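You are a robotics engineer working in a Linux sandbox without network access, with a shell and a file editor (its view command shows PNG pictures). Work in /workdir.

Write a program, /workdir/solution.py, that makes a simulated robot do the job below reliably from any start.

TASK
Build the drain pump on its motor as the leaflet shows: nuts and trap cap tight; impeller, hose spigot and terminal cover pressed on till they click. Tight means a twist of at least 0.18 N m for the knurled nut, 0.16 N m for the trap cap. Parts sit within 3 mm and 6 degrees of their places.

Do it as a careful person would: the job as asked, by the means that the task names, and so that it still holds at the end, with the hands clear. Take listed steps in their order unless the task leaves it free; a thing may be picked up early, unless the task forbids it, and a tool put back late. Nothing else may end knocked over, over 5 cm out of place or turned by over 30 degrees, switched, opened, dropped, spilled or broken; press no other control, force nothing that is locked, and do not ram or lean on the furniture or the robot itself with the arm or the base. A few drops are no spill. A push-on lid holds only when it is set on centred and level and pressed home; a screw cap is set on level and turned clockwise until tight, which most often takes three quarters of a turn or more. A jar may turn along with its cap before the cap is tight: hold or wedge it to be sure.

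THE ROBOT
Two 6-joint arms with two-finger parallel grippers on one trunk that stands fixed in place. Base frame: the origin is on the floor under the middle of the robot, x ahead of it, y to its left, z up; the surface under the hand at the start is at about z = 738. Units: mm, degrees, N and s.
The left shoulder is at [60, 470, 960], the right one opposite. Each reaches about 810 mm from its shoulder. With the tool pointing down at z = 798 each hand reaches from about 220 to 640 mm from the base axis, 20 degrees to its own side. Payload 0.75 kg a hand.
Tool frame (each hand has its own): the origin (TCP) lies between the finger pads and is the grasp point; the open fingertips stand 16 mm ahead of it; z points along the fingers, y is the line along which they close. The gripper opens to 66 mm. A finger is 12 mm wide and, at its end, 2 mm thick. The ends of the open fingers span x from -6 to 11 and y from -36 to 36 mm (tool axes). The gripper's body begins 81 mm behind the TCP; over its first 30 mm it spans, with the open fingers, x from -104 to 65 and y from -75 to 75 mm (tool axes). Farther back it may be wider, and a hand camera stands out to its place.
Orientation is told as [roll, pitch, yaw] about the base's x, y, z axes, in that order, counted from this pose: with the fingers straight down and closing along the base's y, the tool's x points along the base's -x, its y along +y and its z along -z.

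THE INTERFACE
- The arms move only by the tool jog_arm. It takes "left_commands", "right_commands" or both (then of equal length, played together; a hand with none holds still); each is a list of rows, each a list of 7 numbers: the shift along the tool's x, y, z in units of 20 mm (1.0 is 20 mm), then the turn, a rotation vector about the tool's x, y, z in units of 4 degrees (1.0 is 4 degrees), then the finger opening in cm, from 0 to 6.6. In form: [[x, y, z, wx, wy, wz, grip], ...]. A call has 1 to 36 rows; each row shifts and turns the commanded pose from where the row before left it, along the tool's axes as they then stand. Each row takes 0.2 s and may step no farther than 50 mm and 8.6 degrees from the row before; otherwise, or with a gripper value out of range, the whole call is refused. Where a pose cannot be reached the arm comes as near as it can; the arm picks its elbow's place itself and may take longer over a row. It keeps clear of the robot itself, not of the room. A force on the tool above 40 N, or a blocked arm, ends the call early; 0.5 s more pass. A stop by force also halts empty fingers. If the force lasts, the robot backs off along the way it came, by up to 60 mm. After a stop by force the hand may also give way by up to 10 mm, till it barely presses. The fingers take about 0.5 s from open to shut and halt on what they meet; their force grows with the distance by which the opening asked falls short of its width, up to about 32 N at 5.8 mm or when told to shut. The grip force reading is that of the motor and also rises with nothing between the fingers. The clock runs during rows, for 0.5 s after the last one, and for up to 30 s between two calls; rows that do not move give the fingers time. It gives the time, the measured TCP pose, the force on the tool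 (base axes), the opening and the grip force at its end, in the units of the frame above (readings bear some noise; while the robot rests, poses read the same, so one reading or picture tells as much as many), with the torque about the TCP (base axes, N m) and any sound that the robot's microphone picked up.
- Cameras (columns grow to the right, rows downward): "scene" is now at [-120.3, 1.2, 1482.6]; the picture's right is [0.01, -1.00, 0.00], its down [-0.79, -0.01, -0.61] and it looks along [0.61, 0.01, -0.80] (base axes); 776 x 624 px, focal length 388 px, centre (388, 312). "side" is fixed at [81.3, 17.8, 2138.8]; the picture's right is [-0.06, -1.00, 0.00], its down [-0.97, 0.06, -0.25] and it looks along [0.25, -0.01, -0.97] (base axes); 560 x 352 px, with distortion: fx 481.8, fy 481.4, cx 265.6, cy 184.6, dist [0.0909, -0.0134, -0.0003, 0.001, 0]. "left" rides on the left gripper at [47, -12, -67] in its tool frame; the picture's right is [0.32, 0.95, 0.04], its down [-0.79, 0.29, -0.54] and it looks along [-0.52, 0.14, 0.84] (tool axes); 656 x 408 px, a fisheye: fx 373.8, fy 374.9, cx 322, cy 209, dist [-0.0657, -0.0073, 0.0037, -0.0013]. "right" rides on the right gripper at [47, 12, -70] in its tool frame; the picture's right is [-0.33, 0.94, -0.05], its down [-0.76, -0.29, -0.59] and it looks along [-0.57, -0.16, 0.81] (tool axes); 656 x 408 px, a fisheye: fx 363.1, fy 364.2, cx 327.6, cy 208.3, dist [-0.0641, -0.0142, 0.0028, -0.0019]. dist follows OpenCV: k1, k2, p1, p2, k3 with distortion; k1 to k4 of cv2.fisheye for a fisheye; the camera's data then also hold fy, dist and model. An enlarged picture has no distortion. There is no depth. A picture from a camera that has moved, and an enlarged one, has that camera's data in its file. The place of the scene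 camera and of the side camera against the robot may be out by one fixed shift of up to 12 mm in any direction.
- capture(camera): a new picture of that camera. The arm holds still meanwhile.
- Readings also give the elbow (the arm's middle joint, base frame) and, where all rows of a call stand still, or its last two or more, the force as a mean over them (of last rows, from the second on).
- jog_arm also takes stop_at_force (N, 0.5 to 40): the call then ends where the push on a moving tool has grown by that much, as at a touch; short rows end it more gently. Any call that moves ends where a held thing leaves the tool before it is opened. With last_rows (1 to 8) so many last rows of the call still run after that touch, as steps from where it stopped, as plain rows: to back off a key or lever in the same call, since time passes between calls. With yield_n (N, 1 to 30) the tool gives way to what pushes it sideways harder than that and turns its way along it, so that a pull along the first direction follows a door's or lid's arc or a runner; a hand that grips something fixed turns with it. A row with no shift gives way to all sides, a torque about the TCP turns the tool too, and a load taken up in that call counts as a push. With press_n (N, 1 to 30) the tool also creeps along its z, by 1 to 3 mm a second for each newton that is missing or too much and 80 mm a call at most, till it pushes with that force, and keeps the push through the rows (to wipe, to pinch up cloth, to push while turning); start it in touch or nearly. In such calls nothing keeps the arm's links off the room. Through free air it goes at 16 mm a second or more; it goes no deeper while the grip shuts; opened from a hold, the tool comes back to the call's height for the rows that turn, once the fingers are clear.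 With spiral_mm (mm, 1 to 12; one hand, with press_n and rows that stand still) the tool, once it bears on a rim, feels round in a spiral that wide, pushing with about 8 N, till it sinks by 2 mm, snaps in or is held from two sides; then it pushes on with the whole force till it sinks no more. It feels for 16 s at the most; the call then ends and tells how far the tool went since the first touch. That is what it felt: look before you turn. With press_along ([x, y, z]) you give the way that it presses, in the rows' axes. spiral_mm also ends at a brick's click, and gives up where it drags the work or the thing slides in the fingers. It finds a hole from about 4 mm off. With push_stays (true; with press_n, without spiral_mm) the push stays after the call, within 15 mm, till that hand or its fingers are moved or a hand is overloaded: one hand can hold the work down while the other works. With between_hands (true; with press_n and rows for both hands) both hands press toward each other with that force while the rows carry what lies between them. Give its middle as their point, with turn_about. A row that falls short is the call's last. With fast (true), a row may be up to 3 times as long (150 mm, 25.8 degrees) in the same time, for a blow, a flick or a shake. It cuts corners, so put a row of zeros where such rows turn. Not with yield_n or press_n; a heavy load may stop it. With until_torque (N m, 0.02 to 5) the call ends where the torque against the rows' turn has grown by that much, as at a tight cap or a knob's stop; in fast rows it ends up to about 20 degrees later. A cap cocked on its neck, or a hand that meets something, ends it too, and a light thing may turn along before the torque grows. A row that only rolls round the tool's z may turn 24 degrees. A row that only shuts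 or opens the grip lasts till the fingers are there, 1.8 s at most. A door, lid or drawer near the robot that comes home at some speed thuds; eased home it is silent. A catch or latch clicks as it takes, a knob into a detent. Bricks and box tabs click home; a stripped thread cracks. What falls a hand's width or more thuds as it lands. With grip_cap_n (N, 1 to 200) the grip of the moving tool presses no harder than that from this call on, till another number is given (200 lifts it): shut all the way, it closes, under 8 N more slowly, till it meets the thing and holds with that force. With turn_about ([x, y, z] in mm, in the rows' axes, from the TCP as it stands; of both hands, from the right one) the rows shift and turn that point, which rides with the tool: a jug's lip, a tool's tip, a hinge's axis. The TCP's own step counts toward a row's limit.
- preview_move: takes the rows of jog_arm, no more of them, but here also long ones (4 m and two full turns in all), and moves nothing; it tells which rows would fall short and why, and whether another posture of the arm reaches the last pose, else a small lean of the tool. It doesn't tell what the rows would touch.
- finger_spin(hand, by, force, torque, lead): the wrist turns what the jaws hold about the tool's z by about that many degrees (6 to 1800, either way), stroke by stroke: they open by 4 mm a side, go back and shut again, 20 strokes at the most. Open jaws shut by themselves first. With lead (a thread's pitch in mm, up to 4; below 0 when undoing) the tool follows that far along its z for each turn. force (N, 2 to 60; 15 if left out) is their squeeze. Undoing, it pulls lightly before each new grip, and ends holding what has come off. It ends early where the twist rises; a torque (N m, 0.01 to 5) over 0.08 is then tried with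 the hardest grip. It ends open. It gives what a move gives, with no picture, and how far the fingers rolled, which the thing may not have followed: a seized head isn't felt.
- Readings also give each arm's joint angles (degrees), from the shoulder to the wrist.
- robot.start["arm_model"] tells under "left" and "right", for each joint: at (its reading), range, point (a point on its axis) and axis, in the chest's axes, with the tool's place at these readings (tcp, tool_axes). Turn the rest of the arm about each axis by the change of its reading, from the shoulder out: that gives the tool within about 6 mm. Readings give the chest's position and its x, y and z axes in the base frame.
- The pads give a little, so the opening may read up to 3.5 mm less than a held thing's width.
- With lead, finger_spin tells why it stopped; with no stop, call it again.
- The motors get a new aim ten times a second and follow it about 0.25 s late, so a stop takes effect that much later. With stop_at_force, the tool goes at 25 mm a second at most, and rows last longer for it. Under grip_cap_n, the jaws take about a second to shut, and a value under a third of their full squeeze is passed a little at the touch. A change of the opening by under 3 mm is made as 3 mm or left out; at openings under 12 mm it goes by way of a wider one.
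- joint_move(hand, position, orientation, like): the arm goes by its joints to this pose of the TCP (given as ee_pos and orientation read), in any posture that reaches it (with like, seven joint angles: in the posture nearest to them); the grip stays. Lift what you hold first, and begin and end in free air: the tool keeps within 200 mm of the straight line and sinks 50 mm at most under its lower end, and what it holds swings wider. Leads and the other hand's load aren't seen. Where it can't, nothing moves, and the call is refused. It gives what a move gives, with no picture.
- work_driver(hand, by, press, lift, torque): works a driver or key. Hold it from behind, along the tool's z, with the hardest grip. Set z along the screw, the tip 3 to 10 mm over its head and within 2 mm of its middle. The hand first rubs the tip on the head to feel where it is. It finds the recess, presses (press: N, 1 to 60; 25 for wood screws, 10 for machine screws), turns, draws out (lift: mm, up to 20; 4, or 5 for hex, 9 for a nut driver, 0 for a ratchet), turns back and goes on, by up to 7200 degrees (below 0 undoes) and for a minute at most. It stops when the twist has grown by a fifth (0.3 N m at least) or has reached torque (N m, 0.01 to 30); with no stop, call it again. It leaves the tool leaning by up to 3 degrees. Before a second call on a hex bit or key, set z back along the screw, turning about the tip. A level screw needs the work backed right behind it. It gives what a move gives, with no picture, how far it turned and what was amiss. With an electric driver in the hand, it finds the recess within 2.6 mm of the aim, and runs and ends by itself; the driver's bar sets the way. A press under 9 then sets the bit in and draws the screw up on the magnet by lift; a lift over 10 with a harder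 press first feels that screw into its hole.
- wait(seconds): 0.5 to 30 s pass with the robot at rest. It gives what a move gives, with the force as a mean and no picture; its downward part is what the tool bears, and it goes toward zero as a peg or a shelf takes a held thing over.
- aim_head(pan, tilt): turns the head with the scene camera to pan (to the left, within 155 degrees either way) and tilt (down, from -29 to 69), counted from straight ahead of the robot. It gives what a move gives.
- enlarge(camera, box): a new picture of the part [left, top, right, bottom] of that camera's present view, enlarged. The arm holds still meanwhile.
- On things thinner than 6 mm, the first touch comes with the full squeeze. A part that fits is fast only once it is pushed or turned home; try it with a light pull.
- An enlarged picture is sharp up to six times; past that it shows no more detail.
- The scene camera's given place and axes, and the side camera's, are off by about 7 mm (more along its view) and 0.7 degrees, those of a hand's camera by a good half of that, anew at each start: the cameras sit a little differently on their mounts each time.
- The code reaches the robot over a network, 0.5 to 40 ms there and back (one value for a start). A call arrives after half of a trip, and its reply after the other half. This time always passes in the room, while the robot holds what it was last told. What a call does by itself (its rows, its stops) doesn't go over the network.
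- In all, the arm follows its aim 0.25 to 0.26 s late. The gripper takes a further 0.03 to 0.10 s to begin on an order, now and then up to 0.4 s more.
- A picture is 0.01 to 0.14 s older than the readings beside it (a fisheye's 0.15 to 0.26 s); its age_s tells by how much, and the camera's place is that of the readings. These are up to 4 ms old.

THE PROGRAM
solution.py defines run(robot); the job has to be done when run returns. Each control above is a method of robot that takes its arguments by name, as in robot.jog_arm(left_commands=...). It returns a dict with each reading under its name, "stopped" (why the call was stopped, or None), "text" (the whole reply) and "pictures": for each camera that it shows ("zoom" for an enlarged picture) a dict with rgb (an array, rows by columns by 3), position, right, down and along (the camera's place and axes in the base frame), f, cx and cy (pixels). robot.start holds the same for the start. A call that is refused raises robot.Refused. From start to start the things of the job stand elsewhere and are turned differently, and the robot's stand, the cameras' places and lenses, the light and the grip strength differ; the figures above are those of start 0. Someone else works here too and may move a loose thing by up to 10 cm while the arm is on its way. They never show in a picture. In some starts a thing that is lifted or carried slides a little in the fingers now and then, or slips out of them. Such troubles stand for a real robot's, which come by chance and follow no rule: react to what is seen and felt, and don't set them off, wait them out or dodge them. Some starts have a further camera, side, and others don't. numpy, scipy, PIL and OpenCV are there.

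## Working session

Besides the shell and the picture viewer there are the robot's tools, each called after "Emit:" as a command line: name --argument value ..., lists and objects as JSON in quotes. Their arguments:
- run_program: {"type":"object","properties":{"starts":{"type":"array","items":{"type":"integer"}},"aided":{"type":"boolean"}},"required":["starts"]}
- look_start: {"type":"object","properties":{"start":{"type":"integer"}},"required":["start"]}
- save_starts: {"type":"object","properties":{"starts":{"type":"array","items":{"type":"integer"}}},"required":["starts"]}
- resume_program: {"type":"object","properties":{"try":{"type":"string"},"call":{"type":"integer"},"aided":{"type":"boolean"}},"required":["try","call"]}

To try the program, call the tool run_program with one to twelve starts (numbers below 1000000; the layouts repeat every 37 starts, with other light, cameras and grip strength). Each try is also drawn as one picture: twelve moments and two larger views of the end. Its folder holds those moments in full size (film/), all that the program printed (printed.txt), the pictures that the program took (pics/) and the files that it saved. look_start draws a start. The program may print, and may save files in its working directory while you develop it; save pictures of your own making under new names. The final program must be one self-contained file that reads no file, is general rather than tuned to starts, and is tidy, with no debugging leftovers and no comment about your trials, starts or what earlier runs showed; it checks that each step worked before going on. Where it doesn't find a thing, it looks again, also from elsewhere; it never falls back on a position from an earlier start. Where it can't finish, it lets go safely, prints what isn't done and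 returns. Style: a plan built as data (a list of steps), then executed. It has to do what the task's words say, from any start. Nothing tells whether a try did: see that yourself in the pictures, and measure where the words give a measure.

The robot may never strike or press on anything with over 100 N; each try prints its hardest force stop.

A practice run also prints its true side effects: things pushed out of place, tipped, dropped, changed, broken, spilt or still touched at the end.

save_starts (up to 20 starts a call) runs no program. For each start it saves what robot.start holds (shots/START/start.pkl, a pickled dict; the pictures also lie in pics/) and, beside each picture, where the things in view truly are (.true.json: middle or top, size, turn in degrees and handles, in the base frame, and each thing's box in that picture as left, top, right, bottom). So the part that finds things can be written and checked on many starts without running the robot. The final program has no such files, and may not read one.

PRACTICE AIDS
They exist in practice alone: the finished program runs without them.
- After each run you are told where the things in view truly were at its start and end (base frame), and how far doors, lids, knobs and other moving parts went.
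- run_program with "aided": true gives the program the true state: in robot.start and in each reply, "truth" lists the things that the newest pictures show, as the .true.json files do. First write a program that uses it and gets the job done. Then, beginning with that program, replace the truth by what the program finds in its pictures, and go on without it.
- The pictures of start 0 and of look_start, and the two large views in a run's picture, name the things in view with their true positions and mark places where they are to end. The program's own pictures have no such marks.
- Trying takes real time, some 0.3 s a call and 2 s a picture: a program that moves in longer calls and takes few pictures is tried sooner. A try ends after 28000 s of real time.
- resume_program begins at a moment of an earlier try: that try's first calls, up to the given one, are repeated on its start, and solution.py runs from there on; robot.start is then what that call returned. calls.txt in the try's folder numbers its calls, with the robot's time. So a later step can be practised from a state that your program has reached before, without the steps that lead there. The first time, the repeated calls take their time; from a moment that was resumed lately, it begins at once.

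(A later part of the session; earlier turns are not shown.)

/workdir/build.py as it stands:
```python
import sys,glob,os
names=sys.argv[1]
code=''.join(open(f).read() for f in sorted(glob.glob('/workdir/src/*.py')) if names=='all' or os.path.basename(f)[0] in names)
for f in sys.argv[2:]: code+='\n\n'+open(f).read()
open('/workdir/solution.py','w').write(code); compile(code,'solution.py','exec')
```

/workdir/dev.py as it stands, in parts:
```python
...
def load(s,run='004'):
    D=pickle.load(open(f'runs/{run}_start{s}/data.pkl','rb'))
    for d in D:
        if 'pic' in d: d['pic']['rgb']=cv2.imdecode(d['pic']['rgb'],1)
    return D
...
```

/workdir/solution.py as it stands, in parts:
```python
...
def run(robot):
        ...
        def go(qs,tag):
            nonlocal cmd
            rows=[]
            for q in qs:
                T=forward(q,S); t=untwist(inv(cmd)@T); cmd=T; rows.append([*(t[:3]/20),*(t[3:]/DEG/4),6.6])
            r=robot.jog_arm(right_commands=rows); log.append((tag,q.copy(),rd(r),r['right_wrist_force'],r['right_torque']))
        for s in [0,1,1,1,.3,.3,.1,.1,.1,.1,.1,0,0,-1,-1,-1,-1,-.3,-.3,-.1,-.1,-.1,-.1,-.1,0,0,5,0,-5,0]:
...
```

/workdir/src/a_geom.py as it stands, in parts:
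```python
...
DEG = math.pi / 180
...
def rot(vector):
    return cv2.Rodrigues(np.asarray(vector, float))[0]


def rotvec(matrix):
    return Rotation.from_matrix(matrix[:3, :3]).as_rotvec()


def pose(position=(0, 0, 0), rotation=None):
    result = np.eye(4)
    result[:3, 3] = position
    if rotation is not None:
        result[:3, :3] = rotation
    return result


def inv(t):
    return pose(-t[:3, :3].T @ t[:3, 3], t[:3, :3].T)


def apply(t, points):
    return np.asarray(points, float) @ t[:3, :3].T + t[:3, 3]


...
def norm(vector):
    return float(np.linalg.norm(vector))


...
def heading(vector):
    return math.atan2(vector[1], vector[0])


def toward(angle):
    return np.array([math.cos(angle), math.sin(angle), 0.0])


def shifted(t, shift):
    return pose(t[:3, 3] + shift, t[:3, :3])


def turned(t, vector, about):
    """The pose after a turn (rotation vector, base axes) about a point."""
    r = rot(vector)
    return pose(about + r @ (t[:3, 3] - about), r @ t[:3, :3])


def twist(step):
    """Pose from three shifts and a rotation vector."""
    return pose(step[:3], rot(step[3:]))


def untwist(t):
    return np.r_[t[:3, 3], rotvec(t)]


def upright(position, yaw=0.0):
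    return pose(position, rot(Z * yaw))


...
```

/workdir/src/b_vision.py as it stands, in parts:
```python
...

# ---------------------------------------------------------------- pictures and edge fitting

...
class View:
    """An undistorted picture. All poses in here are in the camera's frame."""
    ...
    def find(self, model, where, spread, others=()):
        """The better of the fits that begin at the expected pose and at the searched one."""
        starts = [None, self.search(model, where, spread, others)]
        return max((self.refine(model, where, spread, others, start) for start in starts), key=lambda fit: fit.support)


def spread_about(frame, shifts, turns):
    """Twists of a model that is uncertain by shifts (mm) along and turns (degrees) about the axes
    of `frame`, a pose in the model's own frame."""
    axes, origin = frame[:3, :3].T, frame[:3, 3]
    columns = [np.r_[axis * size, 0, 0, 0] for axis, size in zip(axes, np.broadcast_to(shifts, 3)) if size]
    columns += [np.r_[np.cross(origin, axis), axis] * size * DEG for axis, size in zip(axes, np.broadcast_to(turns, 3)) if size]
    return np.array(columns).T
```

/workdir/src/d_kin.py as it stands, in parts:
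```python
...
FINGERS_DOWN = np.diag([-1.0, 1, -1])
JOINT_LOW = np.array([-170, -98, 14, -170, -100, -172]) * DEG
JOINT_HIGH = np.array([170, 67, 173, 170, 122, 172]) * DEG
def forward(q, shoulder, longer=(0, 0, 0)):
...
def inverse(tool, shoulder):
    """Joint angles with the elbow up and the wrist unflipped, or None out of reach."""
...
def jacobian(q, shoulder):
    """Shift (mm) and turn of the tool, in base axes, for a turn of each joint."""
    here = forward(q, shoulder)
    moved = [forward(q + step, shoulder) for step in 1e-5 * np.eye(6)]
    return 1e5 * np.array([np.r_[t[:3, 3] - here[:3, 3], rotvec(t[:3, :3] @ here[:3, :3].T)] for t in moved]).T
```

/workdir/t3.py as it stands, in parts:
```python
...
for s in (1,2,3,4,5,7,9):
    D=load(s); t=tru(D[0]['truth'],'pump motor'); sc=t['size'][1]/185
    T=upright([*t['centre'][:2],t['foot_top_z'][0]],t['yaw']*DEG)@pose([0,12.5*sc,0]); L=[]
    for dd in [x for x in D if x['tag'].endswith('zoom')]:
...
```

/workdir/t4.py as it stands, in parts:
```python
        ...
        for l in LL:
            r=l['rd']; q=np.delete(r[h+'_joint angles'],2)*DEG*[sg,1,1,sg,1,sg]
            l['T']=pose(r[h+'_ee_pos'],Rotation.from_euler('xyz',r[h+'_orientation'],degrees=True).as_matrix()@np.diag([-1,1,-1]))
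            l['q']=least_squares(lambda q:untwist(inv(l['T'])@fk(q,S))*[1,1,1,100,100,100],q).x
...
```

```bash
cd /workdir
cat > src/e_est.py <<'E'


# ---------------------------------------------------------------- what is known, and how well

class Belief:
    """One Kalman filter over the errors of arms and cameras and the places of the things."""

    def __init__(self):
        self.state, self.covariance, self.slots = np.zeros(0), np.zeros((0, 0)), {}

    def __getitem__(self, key):
        return self.state[self.slots[key]]

    def reset(self, key, value, deviation):
        if key not in self.slots:
            self.slots[key] = len(self.state) + np.arange(len(deviation))
            self.state = np.r_[self.state, np.zeros(len(deviation))]
            self.covariance = np.pad(self.covariance, (0, len(deviation)))
        at = self.slots[key]
        self.state[at] = value
        self.covariance[at] = self.covariance[:, at] = 0
        self.loosen(key, deviation)

    def loosen(self, key, deviation):
        self.covariance[self.slots[key], self.slots[key]] += np.square(deviation)

    def fade(self, key, share, deviation):
        at = self.slots[key]
        self.state[at] *= share
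        self.covariance[at] *= share
        self.covariance[:, at] *= share
        self.loosen(key, np.multiply(deviation, math.sqrt(1 - share ** 2)))

    def _slope(self, predict, keys):
        back, slope = inv(predict()), np.zeros((6, len(self.state)))
        for i in np.concatenate([self.slots[key] for key in keys]):
            self.state[i] += 1e-5
            slope[:, i] = untwist(back @ predict()) * 1e5
            self.state[i] -= 1e-5
        return slope

    def spread(self, predict, keys):
        """Twists of one standard deviation of a predicted pose."""
        slope = self._slope(predict, keys)
        sizes, axes = np.linalg.eigh(slope @ self.covariance @ slope.T)
        return axes * np.sqrt(np.maximum(sizes, 1e-12))

    def update(self, predict, keys, fit, gate=np.inf):
        """Takes in a fitted pose, unless it disagrees with the belief by more than the gate."""
        sizes, axes = np.linalg.eigh(fit.information)
        whiten, before = (axes * np.sqrt(np.maximum(sizes, 0))).T, self.state.copy()
        noise = np.eye(6) + whiten @ np.diag(MODEL_ERROR ** 2) @ whiten.T
        for _ in range(4):
            slope = whiten @ self._slope(predict, keys)
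            miss = whiten @ untwist(inv(predict()) @ fit.pose) + slope @ (self.state - before)
            weight = np.linalg.inv(slope @ self.covariance @ slope.T + noise)
            gain = self.covariance @ slope.T @ weight
            step = before + gain @ miss - self.state
            self.state += step
            if norm(slope @ step) < 30:
                break
        if miss @ weight @ miss > gate:
            self.state = before
            return False
        keep = np.eye(len(before)) - gain @ slope
        self.covariance = keep @ self.covariance @ keep.T + gain @ noise @ gain.T
        return True


MODEL_ERROR = np.r_[0.08, 0.08, 0.15, [0.05 * DEG] * 3]
E
cat > src/f_arm.py <<'E'


# ---------------------------------------------------------------- one arm

class Trouble(Exception):
    """A move or a check did not come out as it should."""


class Arm:
    """Drives one hand to true poses, allowing for the arm's errors and its joints' friction."""
    # joint zeros, joint gains, sag, link lengths, shoulder shift, shoulder tilt
    ERRORS = np.r_[np.array([1.5, 1.5, 1.5, 3, 2, 2]) * DEG, [0.007] * 6, [0.6 * DEG] * 2, 1.5, 1.5, 1.0, [3.0] * 3, [0.4 * DEG] * 2]
    SLACK = np.r_[[0.35] * 3, [0.08 * DEG] * 3]
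    STIFFNESS = np.array([43.0, 125, 160, 12, 42, 9]) * 1000    # N mm per radian
    WIDE = 66.0

    def __init__(self, robot, belief, side):
        self.robot, self.belief, self.side = robot, belief, side
        self.sign = 1 if side == "left" else -1
        self.shoulder = np.add(robot.start["chest position"], robot.start["arm_model"][side]["point"][1])
        self.keys = [(side, "errors"), (side, "slack"), (side, "mount")]
        for key, deviation in zip(self.keys, (self.ERRORS, self.SLACK, np.r_[[3.5] * 3, [0.3 * DEG] * 3])):
            belief.reset(key, 0, deviation)
        self.q, self.lag, self.opening, self.sounds = None, np.zeros(6), self.WIDE, []
        self.friction = np.array([[-0.15, -2.65, -1.1, -0.15, -0.3, -0.22], [0.15, -0.1, 0.0, 0.15, 0.3, 0.22]]) * DEG
        self.read(robot.start)
        self.lens = robot.start["pictures"][side]
        self.bracket = inv(forward(self.q, self.shoulder)) @ View(self.lens).told

    def read(self, reply):
        side = self.side
        axes = Rotation.from_euler("xyz", reply[side + "_orientation"], degrees=True).as_matrix() @ FINGERS_DOWN
        q = inverse(pose(reply[side + "_ee_pos"], axes), self.shoulder)
        joints = np.delete(reply[side + "_joint angles"], 2) * DEG * [-self.sign, 1, 1, -self.sign, 1, -self.sign]
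        q = joints if q is None or np.abs(q - joints).max() > 0.5 * DEG else q
        if self.q is not None:
            self.belief.fade(self.keys[1], math.exp(-0.05 - norm(q - self.q) / (25 * DEG)), self.SLACK)
        self.q, self.reply = q, reply
        self.width, self.force = reply[side + "_width"], np.array(reply[side + "_wrist_force"])
        self.torque = np.array(reply[side + "_torque"])
        self.sounds += [str(value) for key, value in reply.items() if key.startswith(("sound", "heard"))]

    def tool(self, q=None):
        """The true pose of the tool at these joint readings."""
        q = self.q if q is None else q
        zeros, gains, sag, longer, shift, tilt = np.split(self.belief[self.keys[0]], [6, 12, 14, 17, 20])
        true = q + zeros + gains * (q - (0, 0.5, 1.2, 0, 1.5, 0))
        true[1:3] += sag * (self.load(q)[1:3] - 1)
        result = turned(forward(true, self.shoulder + shift, longer), (*tilt, 0), self.shoulder)
        return result @ twist(self.belief[self.keys[1]])

    def mount(self):
        return self.bracket @ twist(self.belief[self.keys[2]])

    def camera(self):
        return self.tool() @ self.mount()

    def joints_for(self, target):
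        """The joint readings that put the tool truly at this pose, or None."""
        error = self.belief[self.keys[0]]
        aim = shifted(target, -error[17:20])
        for _ in range(4):
            q = inverse(aim, self.shoulder)
            if q is None:
                return None
            q = q - error[:6]
            miss = target @ inv(self.tool(q))
            aim = miss @ aim
            if norm(apply(miss, target[:3, 3]) - target[:3, 3]) < 0.02:
                break
        return q if (q > JOINT_LOW).all() and (q < JOINT_HIGH).all() else None

    @staticmethod
    def load(q):
        """Weight borne by each joint, as a share of that with the arm well out."""
        forearm = math.sin(q[1] + q[2])
        return np.array([1, 0.75 * math.sin(q[1] + 0.2) + 0.46 * forearm, forearm, 1, 1, 1])

    def band(self, q):
        """How far the command leads each joint when it turns down and when it turns up."""
        return self.friction * (1 + np.array([0, 0.75, 1.0, 0, 0, 0]) * (self.load(q) - 1))

    def command(self, aims, opening=None, **options):
        """Sends joint commands as rows and keeps track of how far the joints trail them."""
        if opening is not None:
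            self.opening = float(np.clip(opening, 0, self.WIDE))
        last, steps = self.q + self.lag, []
        for aim in aims:
            size = untwist(inv(forward(last, self.shoulder)) @ forward(aim, self.shoulder))
            count = int(max(norm(size[:3]) / 45, norm(size[3:]) / (8 * DEG))) + 1
            steps += [last + (aim - last) * (i + 1) / count for i in range(count)]
            last = aim
        for first in range(0, len(steps), 36):
            chunk = [self.q + self.lag] + steps[first:first + 36]
            poses = [forward(q, self.shoulder) for q in chunk]
            rows = [untwist(inv(a) @ b) / np.repeat([20, 4 * DEG], 3) for a, b in zip(poses, poses[1:])]
            self.read(self.robot.jog_arm(**{self.side + "_commands": [[*map(float, row), self.opening / 10] for row in rows]}, **options))
            self.lag = chunk[-1] - self.q
            if self.reply["stopped"]:
                self.lag = self.band(self.q).mean(0)
                return False
        return True

    def follow(self, path, opening=None, push=None, rest=1, **options):
        """Leads the joints along a path of readings, with a force (N) of the tool on top."""
        aims, at, lead = [], self.q, np.clip(self.lag, *self.band(self.q))
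        for q in path:
            low, high = self.band(q)
            moving = np.abs(q - at) > 0.025 * DEG
            lead = np.where(moving, np.where(q > at, high, low), lead)
            at = np.where(moving, q, at)
            aims.append(q + lead + (0 if push is None else self.strain(q, push)))
        return self.command(aims + aims[-1:] * rest, opening, **options)

    def strain(self, q, force):
        """The joints' deflection under a force at the fingertips."""
        wrench = np.r_[force, np.cross(16 * forward(q, self.shoulder)[:3, 2], force)]
        return jacobian(q, self.shoulder).T @ wrench / self.STIFFNESS

    def line(self, start, target, step):
        """Joint readings along the straight way between two true poses."""
        shift, turn = target[:3, 3] - start[:3, 3], rotvec(target[:3, :3] @ start[:3, :3].T)
        count = int(max(norm(shift) / step, norm(turn) / (5 * DEG))) + 1
        path = [self.joints_for(pose(start[:3, 3] + share * shift, rot(share * turn) @ start[:3, :3]))
                for share in np.arange(1, count + 1) / count]
        if any(q is None for q in path):
            raise Trouble("the way is out of reach")
        return path

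    def move(self, target, step=15.0, **options):
        return self.follow(self.line(self.tool(), target, step), **options)

    def look(self, point, half_angle):
        """An enlarged picture round a point of the tool's frame."""
        x, y, z = apply(inv(self.mount()), point)
        bent = math.atan2(math.hypot(x, y), z) / max(math.hypot(x, y), 1e-6) * self.lens["f"]
        rows, columns = self.lens["rgb"].shape[:2]
        half = half_angle * DEG * self.lens["f"]
        u, v = np.clip(self.lens["cx"] + bent * x, half, columns - half), np.clip(self.lens["cy"] + bent * y, 20, rows - 20)
        box = [int(u - half), int(v - 20), int(u + half), int(v + 20)]
        return View(self.robot.enlarge(camera=self.side, box=box)["pictures"]["zoom"])
E
cat > exp.py <<'E'
import pickle,time
def run(robot):
    np.set_printoptions(precision=2,suppress=True,linewidth=170)
    log=open('log.txt','w'); D=[]
    def P(*a): print(*a,file=log,flush=True)
    B=Belief(); A={s:Arm(robot,B,s) for s in('left','right')}
    def jm(a,T):
        q=a.joints_for(T)
        if q is None: return False
        F=forward(q,a.shoulder)
        try: a.read(robot.joint_move(hand=a.side,position=F[:3,3].tolist(),orientation=Rotation.from_matrix(F[:3,:3]@FINGERS_DOWN).as_euler('xyz',degrees=True).tolist()))
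        except robot.Refused as e: P('refused',e); return False
        a.read(robot.wait(seconds=.5)); a.lag=q-a.q; return True
    def down(p,yaw,lean=0): return pose(p,rot(Z*yaw)@rot(-Y*lean)@FINGERS_DOWN)
    for a in A.values(): jm(a,down([280,500*a.sign,1060],0))
    T=robot.capture(camera='scene')['truth']; m=[t for t in T if t['name']=='pump motor'][0]; sc=m['size'][1]/185
    M=upright([*m['centre'][:2],m['foot_top_z'][0]],m['yaw']*DEG)@pose([0,12.5*sc,0])
    B.reset('w',[sc,*M[:3,3],m['yaw']*DEG],[.002,.3,.3,.3,.3*DEG])
    def keep(tag,a,v,**k): D.append(dict(tag=tag,pic=dict(rgb=cv2.imencode('.jpg',v.rgb,[1,97])[1],f=v.f,cx=v.centre[0]+.5,cy=v.centre[1]+.5,position=v.told[:3,3],right=v.told[:3,0],down=v.told[:3,1],along=v.told[:3,2]),cam=a.camera(),mount=a.mount(),w=B['w'].copy(),width=a.width,**k))
    for a in A.values():
        def pred():
            w=B['w']; W=inv(a.camera())@upright(w[1:4],w[4]); W[:3,3]/=w[0]; return W
        az=heading(M[:3,3]-a.shoulder)
        for dy,back,h,lean in((0,110,200,10),(-60,90,190,10),(60,90,220,15),(0,160,150,25),(140,40,200,20),(-140,40,200,20)):
            Tt=turned(down(M[:3,3]-back*toward(az)+Z*h,az+dy*DEG),-toward(az+90*DEG)*lean*DEG,M[:3,3]-back*toward(az)+Z*h)
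            if not jm(a,Tt): continue
            v=a.look(apply(inv(a.tool()),M[:3,3]+Z*50),30); keys=a.keys+['w']; W=pred()
            f=v.find(MOTOR,W,B.spread(pred,keys)*1.5); f=v.find(MOTOR,f.pose,spread_about(np.eye(4),3,1.5))
            P(a.side,round(f.support,2),f.count,untwist(inv(W)@f.pose)*[1,1,1,57,57,57],B.update(pred,keys,f,60))
        for t in T:
            c=np.array(t['centre'])
            if c[1]*a.sign<0 or t['name'] in('pump motor','leaflet'): continue
            az=heading(c-a.shoulder); far=norm((c-a.shoulder)[:2])>560; top=t.get('top_z') or t['foot_top_z'][1]
            for dy,back,h,lean in ((0,0,50,0),(70,30,50,10),(-70,50,55,25)) if not far else ((0,50,60,15),(20,60,55,25)):
                p=np.r_[c[:2],max(top+h,M[2,3]+105)]-back*toward(az+dy*DEG)
                if p[0]<290 and lean: p[2]+=60
                if not jm(a,down(p+Z*90,az+dy*DEG,lean*DEG)): continue
                a.move(down(p,az+dy*DEG,lean*DEG))
                keep(t['name'],a,a.look(apply(inv(a.tool()),c),30 if 'hous' in t['name'] else 15),truth=t)
                a.move(down(p+Z*90,az+dy*DEG,lean*DEG),30)
        jm(a,down([400,100*a.sign,980],-45*DEG*a.sign))
        for w in (66,40,20):
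            a.follow([a.q],opening=w); keep('fingers',a,a.look([0,0,-10],38))
        rng=np.random.default_rng(1)
        if a.side=='right':
          for i in range(8):
            G=down([400+rng.uniform(-30,30),100*a.sign+rng.uniform(-30,30),930],-45*DEG*a.sign+rng.uniform(-1,1))
            def err(G): e=a.tool(); return np.r_[(e[:3,3]-G[:3,3])@rot(Z*a.q[0]),norm(rotvec(inv(G)@e))/DEG].round(1)
            a.move(shifted(G,[5,5,40])); o=[]
            for k in range(4): a.move(G); o.append(err(G))
            for k in range(1,3): a.move(shifted(G,-Z*6*k),2); o.append(err(shifted(G,-Z*6*k)))
            P(*o)
          for yaw in (90,):
            G=turned(down([330,-80,1030],yaw*DEG),Y*45*DEG,np.array([330,-80,1030]))
            if jm(a,G):
                robot.aim_head(pan=0,tilt=40); keep('side',a,View(robot.enlarge(camera='scene',box=[330,190,570,400])['pictures']['zoom']),tool=a.tool())
        jm(a,down([280,500*a.sign,1060],0))
    pickle.dump(D,open('data.pkl','wb'))
E
python3 build.py abcdef exp.py
```

```text
(no output)
```

Emit:
run_program --starts '[9]' --aided true

```text
start 9: the program ran to its end; ended at 395 s after 307 calls; force stops 0; side effects: none; picture: runs/008_start9/film.png
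truly, at the start (base frame, mm): pump motor middle [426.0, -41.0, 789.0], turned -93.0 degrees; magnet rotor middle [396.0, 230.0, 765.0], turned -138.0 degrees; shaft seal middle [296.0, 420.0, 742.0]; gasket ring middle [435.0, 402.0, 739.0]; pump housing middle [490.0, 173.0, 771.0], turned -7.0 degrees; check valve middle [310.0, 19.0, 747.0], turned -77.0 degrees; coin strainer middle [315.0, -353.0, 754.0], turned -161.0 degrees; impeller middle [317.0, -415.0, 745.0], turned -141.0 degrees; knurled nut middle [558.0, -189.0, 743.0], turned 113.0 degrees; knurled nut middle [367.0, 260.0, 743.0], turned -93.0 degrees; knurled nut middle [550.0, -328.0, 743.0], turned -21.0 degrees; hose spigot middle [490.0, -397.0, 751.0], turned 49.0 degrees; trap cap middle [464.0, -197.0, 749.0], turned -131.0 degrees; terminal cover middle [378.0, -201.0, 744.0], turned 60.0 degrees; rotor block middle [355.0, 154.0, 744.0], turned -55.0 degrees
truly, at the end (base frame, mm): pump motor middle [426.0, -41.0, 789.0], turned -93.0 degrees; magnet rotor middle [396.0, 230.0, 765.0], turned -138.0 degrees; shaft seal middle [296.0, 420.0, 742.0]; gasket ring middle [435.0, 402.0, 739.0]; pump housing middle [490.0, 173.0, 771.0], turned -7.0 degrees; check valve middle [310.0, 19.0, 747.0], turned -77.0 degrees; coin strainer middle [315.0, -353.0, 754.0], turned -161.0 degrees; impeller middle [317.0, -415.0, 745.0], turned -141.0 degrees; knurled nut middle [558.0, -189.0, 743.0], turned 113.0 degrees; knurled nut middle [367.0, 260.0, 743.0], turned -93.0 degrees; knurled nut middle [550.0, -328.0, 743.0], turned -21.0 degrees; hose spigot middle [490.0, -397.0, 751.0], turned 49.0 degrees; trap cap middle [464.0, -197.0, 749.0], turned -131.0 degrees; terminal cover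 middle [378.0, -201.0, 744.0], turned 60.0 degrees
```

```bash
cd /workdir && cat runs/008_start9/log.txt
```

```text
left 0.67 1312 [ 9.25  4.83 -2.91  1.6  -0.74  0.2 ] True
left 0.7 1174 [-1.23 -1.08  0.08 -0.01  0.31 -0.03] True
left 0.66 1215 [-0.4   0.57  0.04  0.2  -0.13 -0.1 ] True
left 0.61 1288 [1.36 1.48 0.92 0.01 0.02 0.08] True
left 0.73 1135 [ 0.32 -0.07  0.39 -0.03 -0.07  0.  ] True
left 0.73 1167 [ 0.33  0.41  0.25 -0.06 -0.06 -0.  ] True
right 0.73 1300 [ -4.9   -0.97 -10.26  -3.1    2.09  -5.17] True
right 0.7 1201 [ 3.73  1.   -0.16 -0.41  0.12  0.19] True
right 0.75 1183 [-1.55 -1.06  0.93  0.02  0.26  0.16] True
right 0.68 1266 [-2.58  2.27  0.07  0.    0.05 -0.09] True
right 0.76 1186 [-0.47  0.13  0.25 -0.02  0.15  0.13] True
right 0.77 1170 [-0.17  0.42  0.    0.08  0.06 -0.05] True
[ 0.1 -0.8  0.5  0.1] [-0.5  0.4 -4.5  0.5] [ 1.5  0.2 -0.1  0.2] [ 0.7 -0.2 -0.1  0.3] [ 1.1  0.3 -2.5  0.2] [2.  0.3 2.1 0.2]
[ 1.3 -0.2  2.4  0.3] [-0.5 -0.  -2.6  0.4] [-0.4 -0.9  4.9  0.3] [ 0.3 -0.1 -1.2  0.6] [ 1.2 -0.4  2.2  0.1] [-0.1  0.8 -3.   0.4]
[ 1.6 -0.7  0.3  0.3] [ 1.5 -0.9  0.3  0.1] [ 1.5 -1.1  0.3  0.2] [0.9 0.  0.2 0.3] [ 0.8  0.9 -1.2  0.1] [ 1.3 -0.6 -1.3  0.2]
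[ 0.6  0.2 -0.1  0.2] [-0.7  0.  -0.1  0.3] [-0.7 -0.1 -0.2  0.2] [-0.7 -0.1 -0.2  0.2] [ 1.5 -0.2 -1.6  0.3] [1.3 1.1 0.4 0.3]
[ 0.7 -0.4  1.5  0.1] [0.6 0.3 1.8 0.3] [ 0.1 -0.6 -0.8  0.2] [-0.1  0.3 -1.5  0.5] [0.8 0.  1.8 0.3] [ 0.7  0.1 -0.7  0.2]
[ 0.9 -1.  -1.4  0.4] [-0.5  1.3  1.4  0.2] [1.  0.7 0.4 0.2] [-1.1 -0.3  2.1  0.2] [-0.1 -0.2 -0.8  0.3] [ 0.4  0.1 -2.2  0.2]
[1.4 1.  0.  0.2] [ 1.  -0.6  0.2  0.3] [ 1.  -0.1  0.3  0.2] [1.  0.7 0.3 0.3] [ 1.4 -0.6 -1.9  0.1] [-0.3 -0.1 -2.2  0.1]
[ 1.4  2.  -0.3  0.3] [ 1.   0.5 -0.6  0.2] [ 1.   0.5 -0.6  0.2] [ 1.   0.5 -0.6  0.2] [ 1.3 -0.3 -2.3  0.2] [ 1.7 -1.1  2.1  0.2]
```

```bash
cd /workdir && ls && wc -l src/*.py && cat build.py src/a_geom.py src/b_vision.py
```

```text
build.py
dev.py
dims.py
exp.py
mont.py
pics
runs
shots
solution.py
src
start0
t1.py
t2.py
t3.py
t4.py
tmp
   86 src/a_geom.py
  217 src/b_vision.py
   14 src/c_parts.py
   38 src/d_kin.py
   70 src/e_est.py
  141 src/f_arm.py
  566 total
import sys,glob,os
names=sys.argv[1]
code=''.join(open(f).read() for f in sorted(glob.glob('/workdir/src/*.py')) if names=='all' or os.path.basename(f)[0] in names)
for f in sys.argv[2:]: code+='\n\n'+open(f).read()
open('/workdir/solution.py','w').write(code); compile(code,'solution.py','exec')
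import itertools
import math
from collections import namedtuple

import cv2
import numpy as np
from scipy.spatial.transform import Rotation

cv2.setNumThreads(1)
DEG = math.pi / 180
X, Y, Z = np.eye(3)


# ---------------------------------------------------------------- poses (4 x 4, mm)

def rot(vector):
    return cv2.Rodrigues(np.asarray(vector, float))[0]


def rotvec(matrix):
    return Rotation.from_matrix(matrix[:3, :3]).as_rotvec()


def pose(position=(0, 0, 0), rotation=None):
    result = np.eye(4)
    result[:3, 3] = position
    if rotation is not None:
        result[:3, :3] = rotation
    return result


def inv(t):
    return pose(-t[:3, :3].T @ t[:3, 3], t[:3, :3].T)


def apply(t, points):
    return np.asarray(points, float) @ t[:3, :3].T + t[:3, 3]


def unit(vector):
    return vector / (np.linalg.norm(vector, axis=-1, keepdims=True) + 1e-12)


def norm(vector):
    return float(np.linalg.norm(vector))


def wrap(angle, period=2 * math.pi):
    return (angle + period / 2) % period - period / 2


def heading(vector):
    return math.atan2(vector[1], vector[0])


def toward(angle):
    return np.array([math.cos(angle), math.sin(angle), 0.0])


def shifted(t, shift):
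    return pose(t[:3, 3] + shift, t[:3, :3])


def turned(t, vector, about):
    """The pose after a turn (rotation vector, base axes) about a point."""
    r = rot(vector)
    return pose(about + r @ (t[:3, 3] - about), r @ t[:3, :3])


def twist(step):
    """Pose from three shifts and a rotation vector."""
    return pose(step[:3], rot(step[3:]))


def untwist(t):
    return np.r_[t[:3, 3], rotvec(t)]


def upright(position, yaw=0.0):
    return pose(position, rot(Z * yaw))


def turn_between(a, b):
    """Rotation vector of the least turn that takes direction a to direction b."""
    axis = np.cross(a, b)
    return unit(axis) * math.atan2(norm(axis), a @ b)


# ---------------------------------------------------------------- solid models

class Model:
    """Turned solids (x, y, outline as (radius, height) pairs, counter-clockwise) and boxes
    (x0, x1, y0, y1, z0, z1, yaw). Blockers are boxes that only hide what is behind them."""

    def __init__(self, lathes=(), boxes=(), blockers=()):
        cones = [(x, y, *a, *b) for x, y, outline in lathes for a, b in zip(outline, outline[1:])]
        cones = np.array(cones, float).reshape(-1, 6)
        flat = np.abs(cones[:, 3] - cones[:, 5]) < 1e-2
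        self.discs, self.cones = cones[flat], cones[~flat]
        self.circles = list(dict.fromkeys((x, y, r, z) for x, y, outline in lathes for r, z in outline if r > 0))
        self.boxes = [np.array(box, float) for box in (*boxes, *blockers)]
        self.lines = []
        for box in boxes:
            corners = np.array(list(itertools.product(box[0:2], box[2:4], box[4:6]))) @ rot(Z * box[6]).T
            self.lines += [(corners[i], corners[i | bit]) for i in range(8) for bit in (1, 2, 4) if not i & bit]

    def edges(self, eye, step):
        """Points and directions along all creases and along the outlines seen from the eye."""
        points, tangents = [], []
        for x, y, r, z in self.circles:
            a = np.linspace(0, 2 * math.pi, max(10, int(6.28 * r / step + 0.37)), endpoint=False) + z
            points.append(np.c_[x + r * np.cos(a), y + r * np.sin(a), 0 * a + z])
            tangents.append(np.c_[-np.sin(a), np.cos(a), 0 * a])
        lines = list(self.lines)
        for x, y, r0, z0, r1, z1 in self.cones:
            cosine = (r0 + (r1 - r0) * (eye[2] - z0) / (z1 - z0)) / (math.hypot(eye[0] - x, eye[1] - y) + 1e-9)
            if abs(cosine) < 0.97 and abs(z1 - z0) > 2.5:
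                for sign in (-1, 1):
                    out = toward(heading(eye - (x, y, 0)) + sign * math.acos(cosine))
                    lines.append(((r0 + 0.01) * out + (x, y, z0), (r1 + 0.01) * out + (x, y, z1)))
        for a, b in lines:
            count = int(norm(b - a) / step + 0.37)
            points.append(a + np.outer((np.arange(count) + 0.5) / max(count, 1), b - a))
            tangents.append(np.tile(unit(b - a), (count, 1)))
        return np.vstack(points), np.vstack(tangents)

    def first_hit(self, eye, points):
        """Share of the way from the eye to each point at which the model is first met."""
        d = points - eye
        d[np.abs(d) < 1e-9] = 1e-9
        dx, dy, dz = d[:, :1], d[:, 1:2], d[:, 2:]
        best = np.full(len(d), np.inf)
        if len(self.discs):
            x, y, r0, z0, r1, _ = self.discs.T
            t = (z0 - eye[2]) / dz
            rr = (eye[0] - x + t * dx) ** 2 + (eye[1] - y + t * dy) ** 2
            best = np.where((t > 0) & ((rr - r0 ** 2) * (rr - r1 ** 2) <= 0), t, np.inf).min(1)
        if len(self.cones):
            x, y, r0, z0, r1, z1 = self.cones.T
            k = (r1 - r0) / (z1 - z0)
            ex, ey, er = eye[0] - x, eye[1] - y, r0 + k * (eye[2] - z0)
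            a = dx ** 2 + dy ** 2 - (k * dz) ** 2 + 1e-12
            b = ex * dx + ey * dy - er * k * dz
            gap = b * b - a * (ex ** 2 + ey ** 2 - er ** 2)
            root = np.sqrt(np.abs(gap))
            for t in ((-b - root) / a, (-b + root) / a):
                z = eye[2] + t * dz
                best = np.minimum(best, np.where((gap > 0) & (t > 0) & ((z - z0) * (z - z1) <= 0), t, np.inf).min(1))
        for box in self.boxes:
            r = rot(Z * box[6])
            way = d @ r + 1e-12
            low, high = (box[0:6:2] - eye @ r) / way, (box[1:6:2] - eye @ r) / way
            near, far = np.minimum(low, high).max(1), np.maximum(low, high).min(1)
            best = np.minimum(best, np.where((near < far) & (near > 0), near, np.inf))
        return best

    def hides(self, eye, points):
        return self.first_hit(eye, points) < 1 - 0.25 / np.linalg.norm(points - eye, axis=1)


# ---------------------------------------------------------------- pictures and edge fitting

Fit = namedtuple("Fit", "pose information support count")


class View:
    """An undistorted picture. All poses in here are in the camera's frame."""
    BINS = 8

    def __init__(self, picture):
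        self.rgb = picture["rgb"]
        self.f, self.centre = float(picture["f"]), np.array([picture["cx"], picture["cy"]], float) - 0.5
        u, _, vt = np.linalg.svd(np.c_[picture["right"], picture["down"], picture["along"]])
        self.told = pose(picture["position"], u @ vt)
        self.size = np.array(self.rgb.shape[1::-1])
        self.free = np.ones(self.rgb.shape[:2], np.uint8)
        tone = cv2.GaussianBlur(self.rgb.astype(np.float32), (0, 0), 0.8)
        self.tone = np.sqrt((tone + 6) / (np.percentile(tone[::8, ::8], 90) + 30))
        self._distances = None

    def project(self, points):
        return self.f * points[..., :2] / np.maximum(points[..., 2:], 1.0) + self.centre

    def ray(self, pixels):
        flat = (np.asarray(pixels, float) - self.centre) / self.f
        return np.concatenate([flat, np.ones_like(flat[..., :1])], -1)

    def shows(self, points):
        uv = self.project(points)
        inside = (points[:, 2] > 5) & (uv > 3).all(1) & (uv < self.size - 4).all(1)
        uv = np.clip(uv, 0, self.size - 1).astype(int)
        return inside & (self.free[uv[:, 1], uv[:, 0]] > 0)

    def distances(self):
        """For each edge direction, the distance in pixels to the nearest clear edge, at half size."""
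        if self._distances is None:
            half = cv2.resize(self.tone, None, fx=0.5, fy=0.5, interpolation=cv2.INTER_AREA)
            gx, gy = cv2.Sobel(half, -1, 1, 0), cv2.Sobel(half, -1, 0, 1)
            best = (gx ** 2 + gy ** 2).argmax(2)[..., None]
            gx, gy = (np.take_along_axis(g, best, 2)[..., 0] for g in (gx, gy))
            edge = cv2.Canny((gx * 1000).astype(np.int16), (gy * 1000).astype(np.int16), 170, 330, L2gradient=True) > 0
            angle = np.arctan2(gy, gx) / math.pi * self.BINS
            self._distances = 2 * np.stack([
                cv2.distanceTransform(np.uint8(~(edge & (np.abs(wrap(angle - k, self.BINS)) < 0.95))), cv2.DIST_L2, 3)
                for k in range(self.BINS)]).clip(0, 500)
        return self._distances

    def samples(self, model, where, others, spacing):
        """Visible edge points of the model: pixels, normals and the pixels' change with a twist."""
        eye = inv(where)[:3, 3]
        points, tangents = model.edges(eye, spacing * norm(eye) / self.f)
        for test in [lambda p: ~self.shows(apply(where, p)), lambda p: model.hides(eye, p)] + [
                lambda p, m=m, t=inv(t): m.hides(t[:3, 3], apply(t @ where, p)) for m, t in others]:
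            keep = ~test(points)
            points, tangents = points[keep], tangents[keep]
        seen = apply(where, points)
        uv = self.project(seen)
        along = unit(self.project(seen + 0.01 * tangents @ where[:3, :3].T) - uv)
        moves = [np.tile(axis, (len(points), 1)) for axis in (X, Y, Z)] + [np.cross(axis, points) for axis in (X, Y, Z)]
        moves = np.stack(moves, 1) @ where[:3, :3].T
        change = (self.project(seen[:, None] + 1e-4 * moves) - uv[:, None]) * 1e4
        return uv, np.c_[-along[:, 1], along[:, 0]], change

    def edges_across(self, uv, normals, reach, count=4):
        """The strongest edges along each normal: their offsets and weights."""
        steps = np.arange(-reach - 2, reach + 3, dtype=np.float32)
        along = np.c_[normals[:, 1], -normals[:, 0]]
        strips = [cv2.remap(self.tone, ((uv + k * along)[:, None] + steps[None, :, None] * normals[:, None]).astype(np.float32),
                            None, cv2.INTER_LINEAR, borderMode=cv2.BORDER_REPLICATE) for k in (-2.5, -1, 1, 2.5)]
        mean = sum(strips) / 4
        slope = np.linalg.norm(mean[:, 2:] - mean[:, :-2], axis=2)
        slant = np.linalg.norm(strips[2] - strips[1], axis=2)[:, 2:-2]
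        left, mid, right = slope[:, :-2], slope[:, 1:-1], slope[:, 2:]
        strength = np.where((mid > left) & (mid >= right) & (slant < 0.5 * mid + 0.01) & (mid > 0.03), mid, 0)
        offsets = steps[2:-2] + np.clip(0.5 * (left - right) / (left - 2 * mid + right - 1e-9), -0.5, 0.5)
        top = np.argsort(-strength, 1)[:, :count]
        strength = np.take_along_axis(strength, top, 1)
        return np.take_along_axis(offsets, top, 1), strength ** 2 / (strength ** 2 + 0.12 ** 2)

    def search(self, model, where, spread, others=(), tries=2500):
        """Likely poses round `where`; the columns of spread are twists of one standard deviation."""
        uv, normals, change = self.samples(model, where, others, 7)
        if len(uv) < 12:
            return where
        random = np.random.default_rng(0)
        some = random.permutation(len(uv))[:220]
        uv, normals = uv[some], normals[some]
        change = np.einsum("nkc,kj->jnc", change[some], spread).reshape(spread.shape[1], -1)
        bins = np.round(np.arctan2(normals[:, 1], normals[:, 0]) / math.pi * self.BINS).astype(int) % self.BINS
        maps = self.distances()
        axes, gains, _ = np.linalg.svd(change / math.sqrt(len(uv)), full_matrices=False)
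        crowd = random.normal(size=(tries, len(gains))) * 1.2
        crowd[0] = 0
        width = max(gains[0] * 0.3, 3.0)
        while True:
            at = ((uv.ravel() + crowd @ change) * 0.5 + 0.25).astype(np.int32)
            gap = maps[bins, at[:, 1::2].clip(0, maps.shape[1] - 1), at[:, 0::2].clip(0, maps.shape[2] - 1)]
            score = (1 / (1 + (gap / np.float32(width)) ** 2)).mean(1) - 0.002 * (crowd ** 2).sum(1)
            best = crowd[np.argsort(-score)[:30]]
            if width < 2.5:
                return where @ twist(spread @ best[0])
            jitter = random.normal(size=(30, 25, len(gains))) * np.minimum(0.45 * width / (gains + 1e-9), 0.6)
            jitter[:, 0] = 0
            crowd = (best[:, None] + jitter @ axes.T).reshape(-1, len(gains))
            width *= 0.72

    def refine(self, model, where, spread, others=(), start=None, widths=(4.0, 2.0, 1.1)):
        """Least-squares fit of the model's edges to the picture's, with `where` and spread as the prior."""
        state = np.zeros(spread.shape[1])
        if start is not None:
            state = np.linalg.lstsq(spread, untwist(inv(where) @ start), rcond=None)[0]
        for width in widths:
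            uv, normals, change = self.samples(model, where @ twist(spread @ state), others, 3 + 1.5 * width)
            if len(uv) < 12:
                return Fit(where, np.zeros((6, 6)), 0.0, 0)
            offsets, strength = self.edges_across(uv, normals, int(3 * width + 1))
            full = np.einsum("nkc,nc->nk", change, normals)
            slope, step = full @ spread, np.zeros(len(state))
            trust = min(1.0, 60 / len(uv)) / (0.6 * width) ** 2
            for _ in range(6):
                miss = offsets - (slope @ step)[:, None]
                near = strength * np.exp(-0.5 * (miss / width) ** 2)
                weights = near / (near.sum(1, keepdims=True) + 0.25)
                weight = trust * weights.sum(1)
                step += np.linalg.solve(slope.T @ (slope * weight[:, None]) + np.eye(len(state)),
                                        trust * slope.T @ (weights * miss).sum(1) - state - step)
            state += step
        support = float(((np.abs(miss) < 1.6) * np.sqrt(strength)).max(1).mean())
        return Fit(where @ twist(spread @ state), full.T @ (full * weight[:, None]), support, len(uv))

    def find(self, model, where, spread, others=()):
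        """The better of the fits that begin at the expected pose and at the searched one."""
        starts = [None, self.search(model, where, spread, others)]
        return max((self.refine(model, where, spread, others, start) for start in starts), key=lambda fit: fit.support)


def spread_about(frame, shifts, turns):
    """Twists of a model that is uncertain by shifts (mm) along and turns (degrees) about the axes
    of `frame`, a pose in the model's own frame."""
    axes, origin = frame[:3, :3].T, frame[:3, 3]
    columns = [np.r_[axis * size, 0, 0, 0] for axis, size in zip(axes, np.broadcast_to(shifts, 3)) if size]
    columns += [np.r_[np.cross(origin, axis), axis] * size * DEG for axis, size in zip(axes, np.broadcast_to(turns, 3)) if size]
    return np.array(columns).T
```

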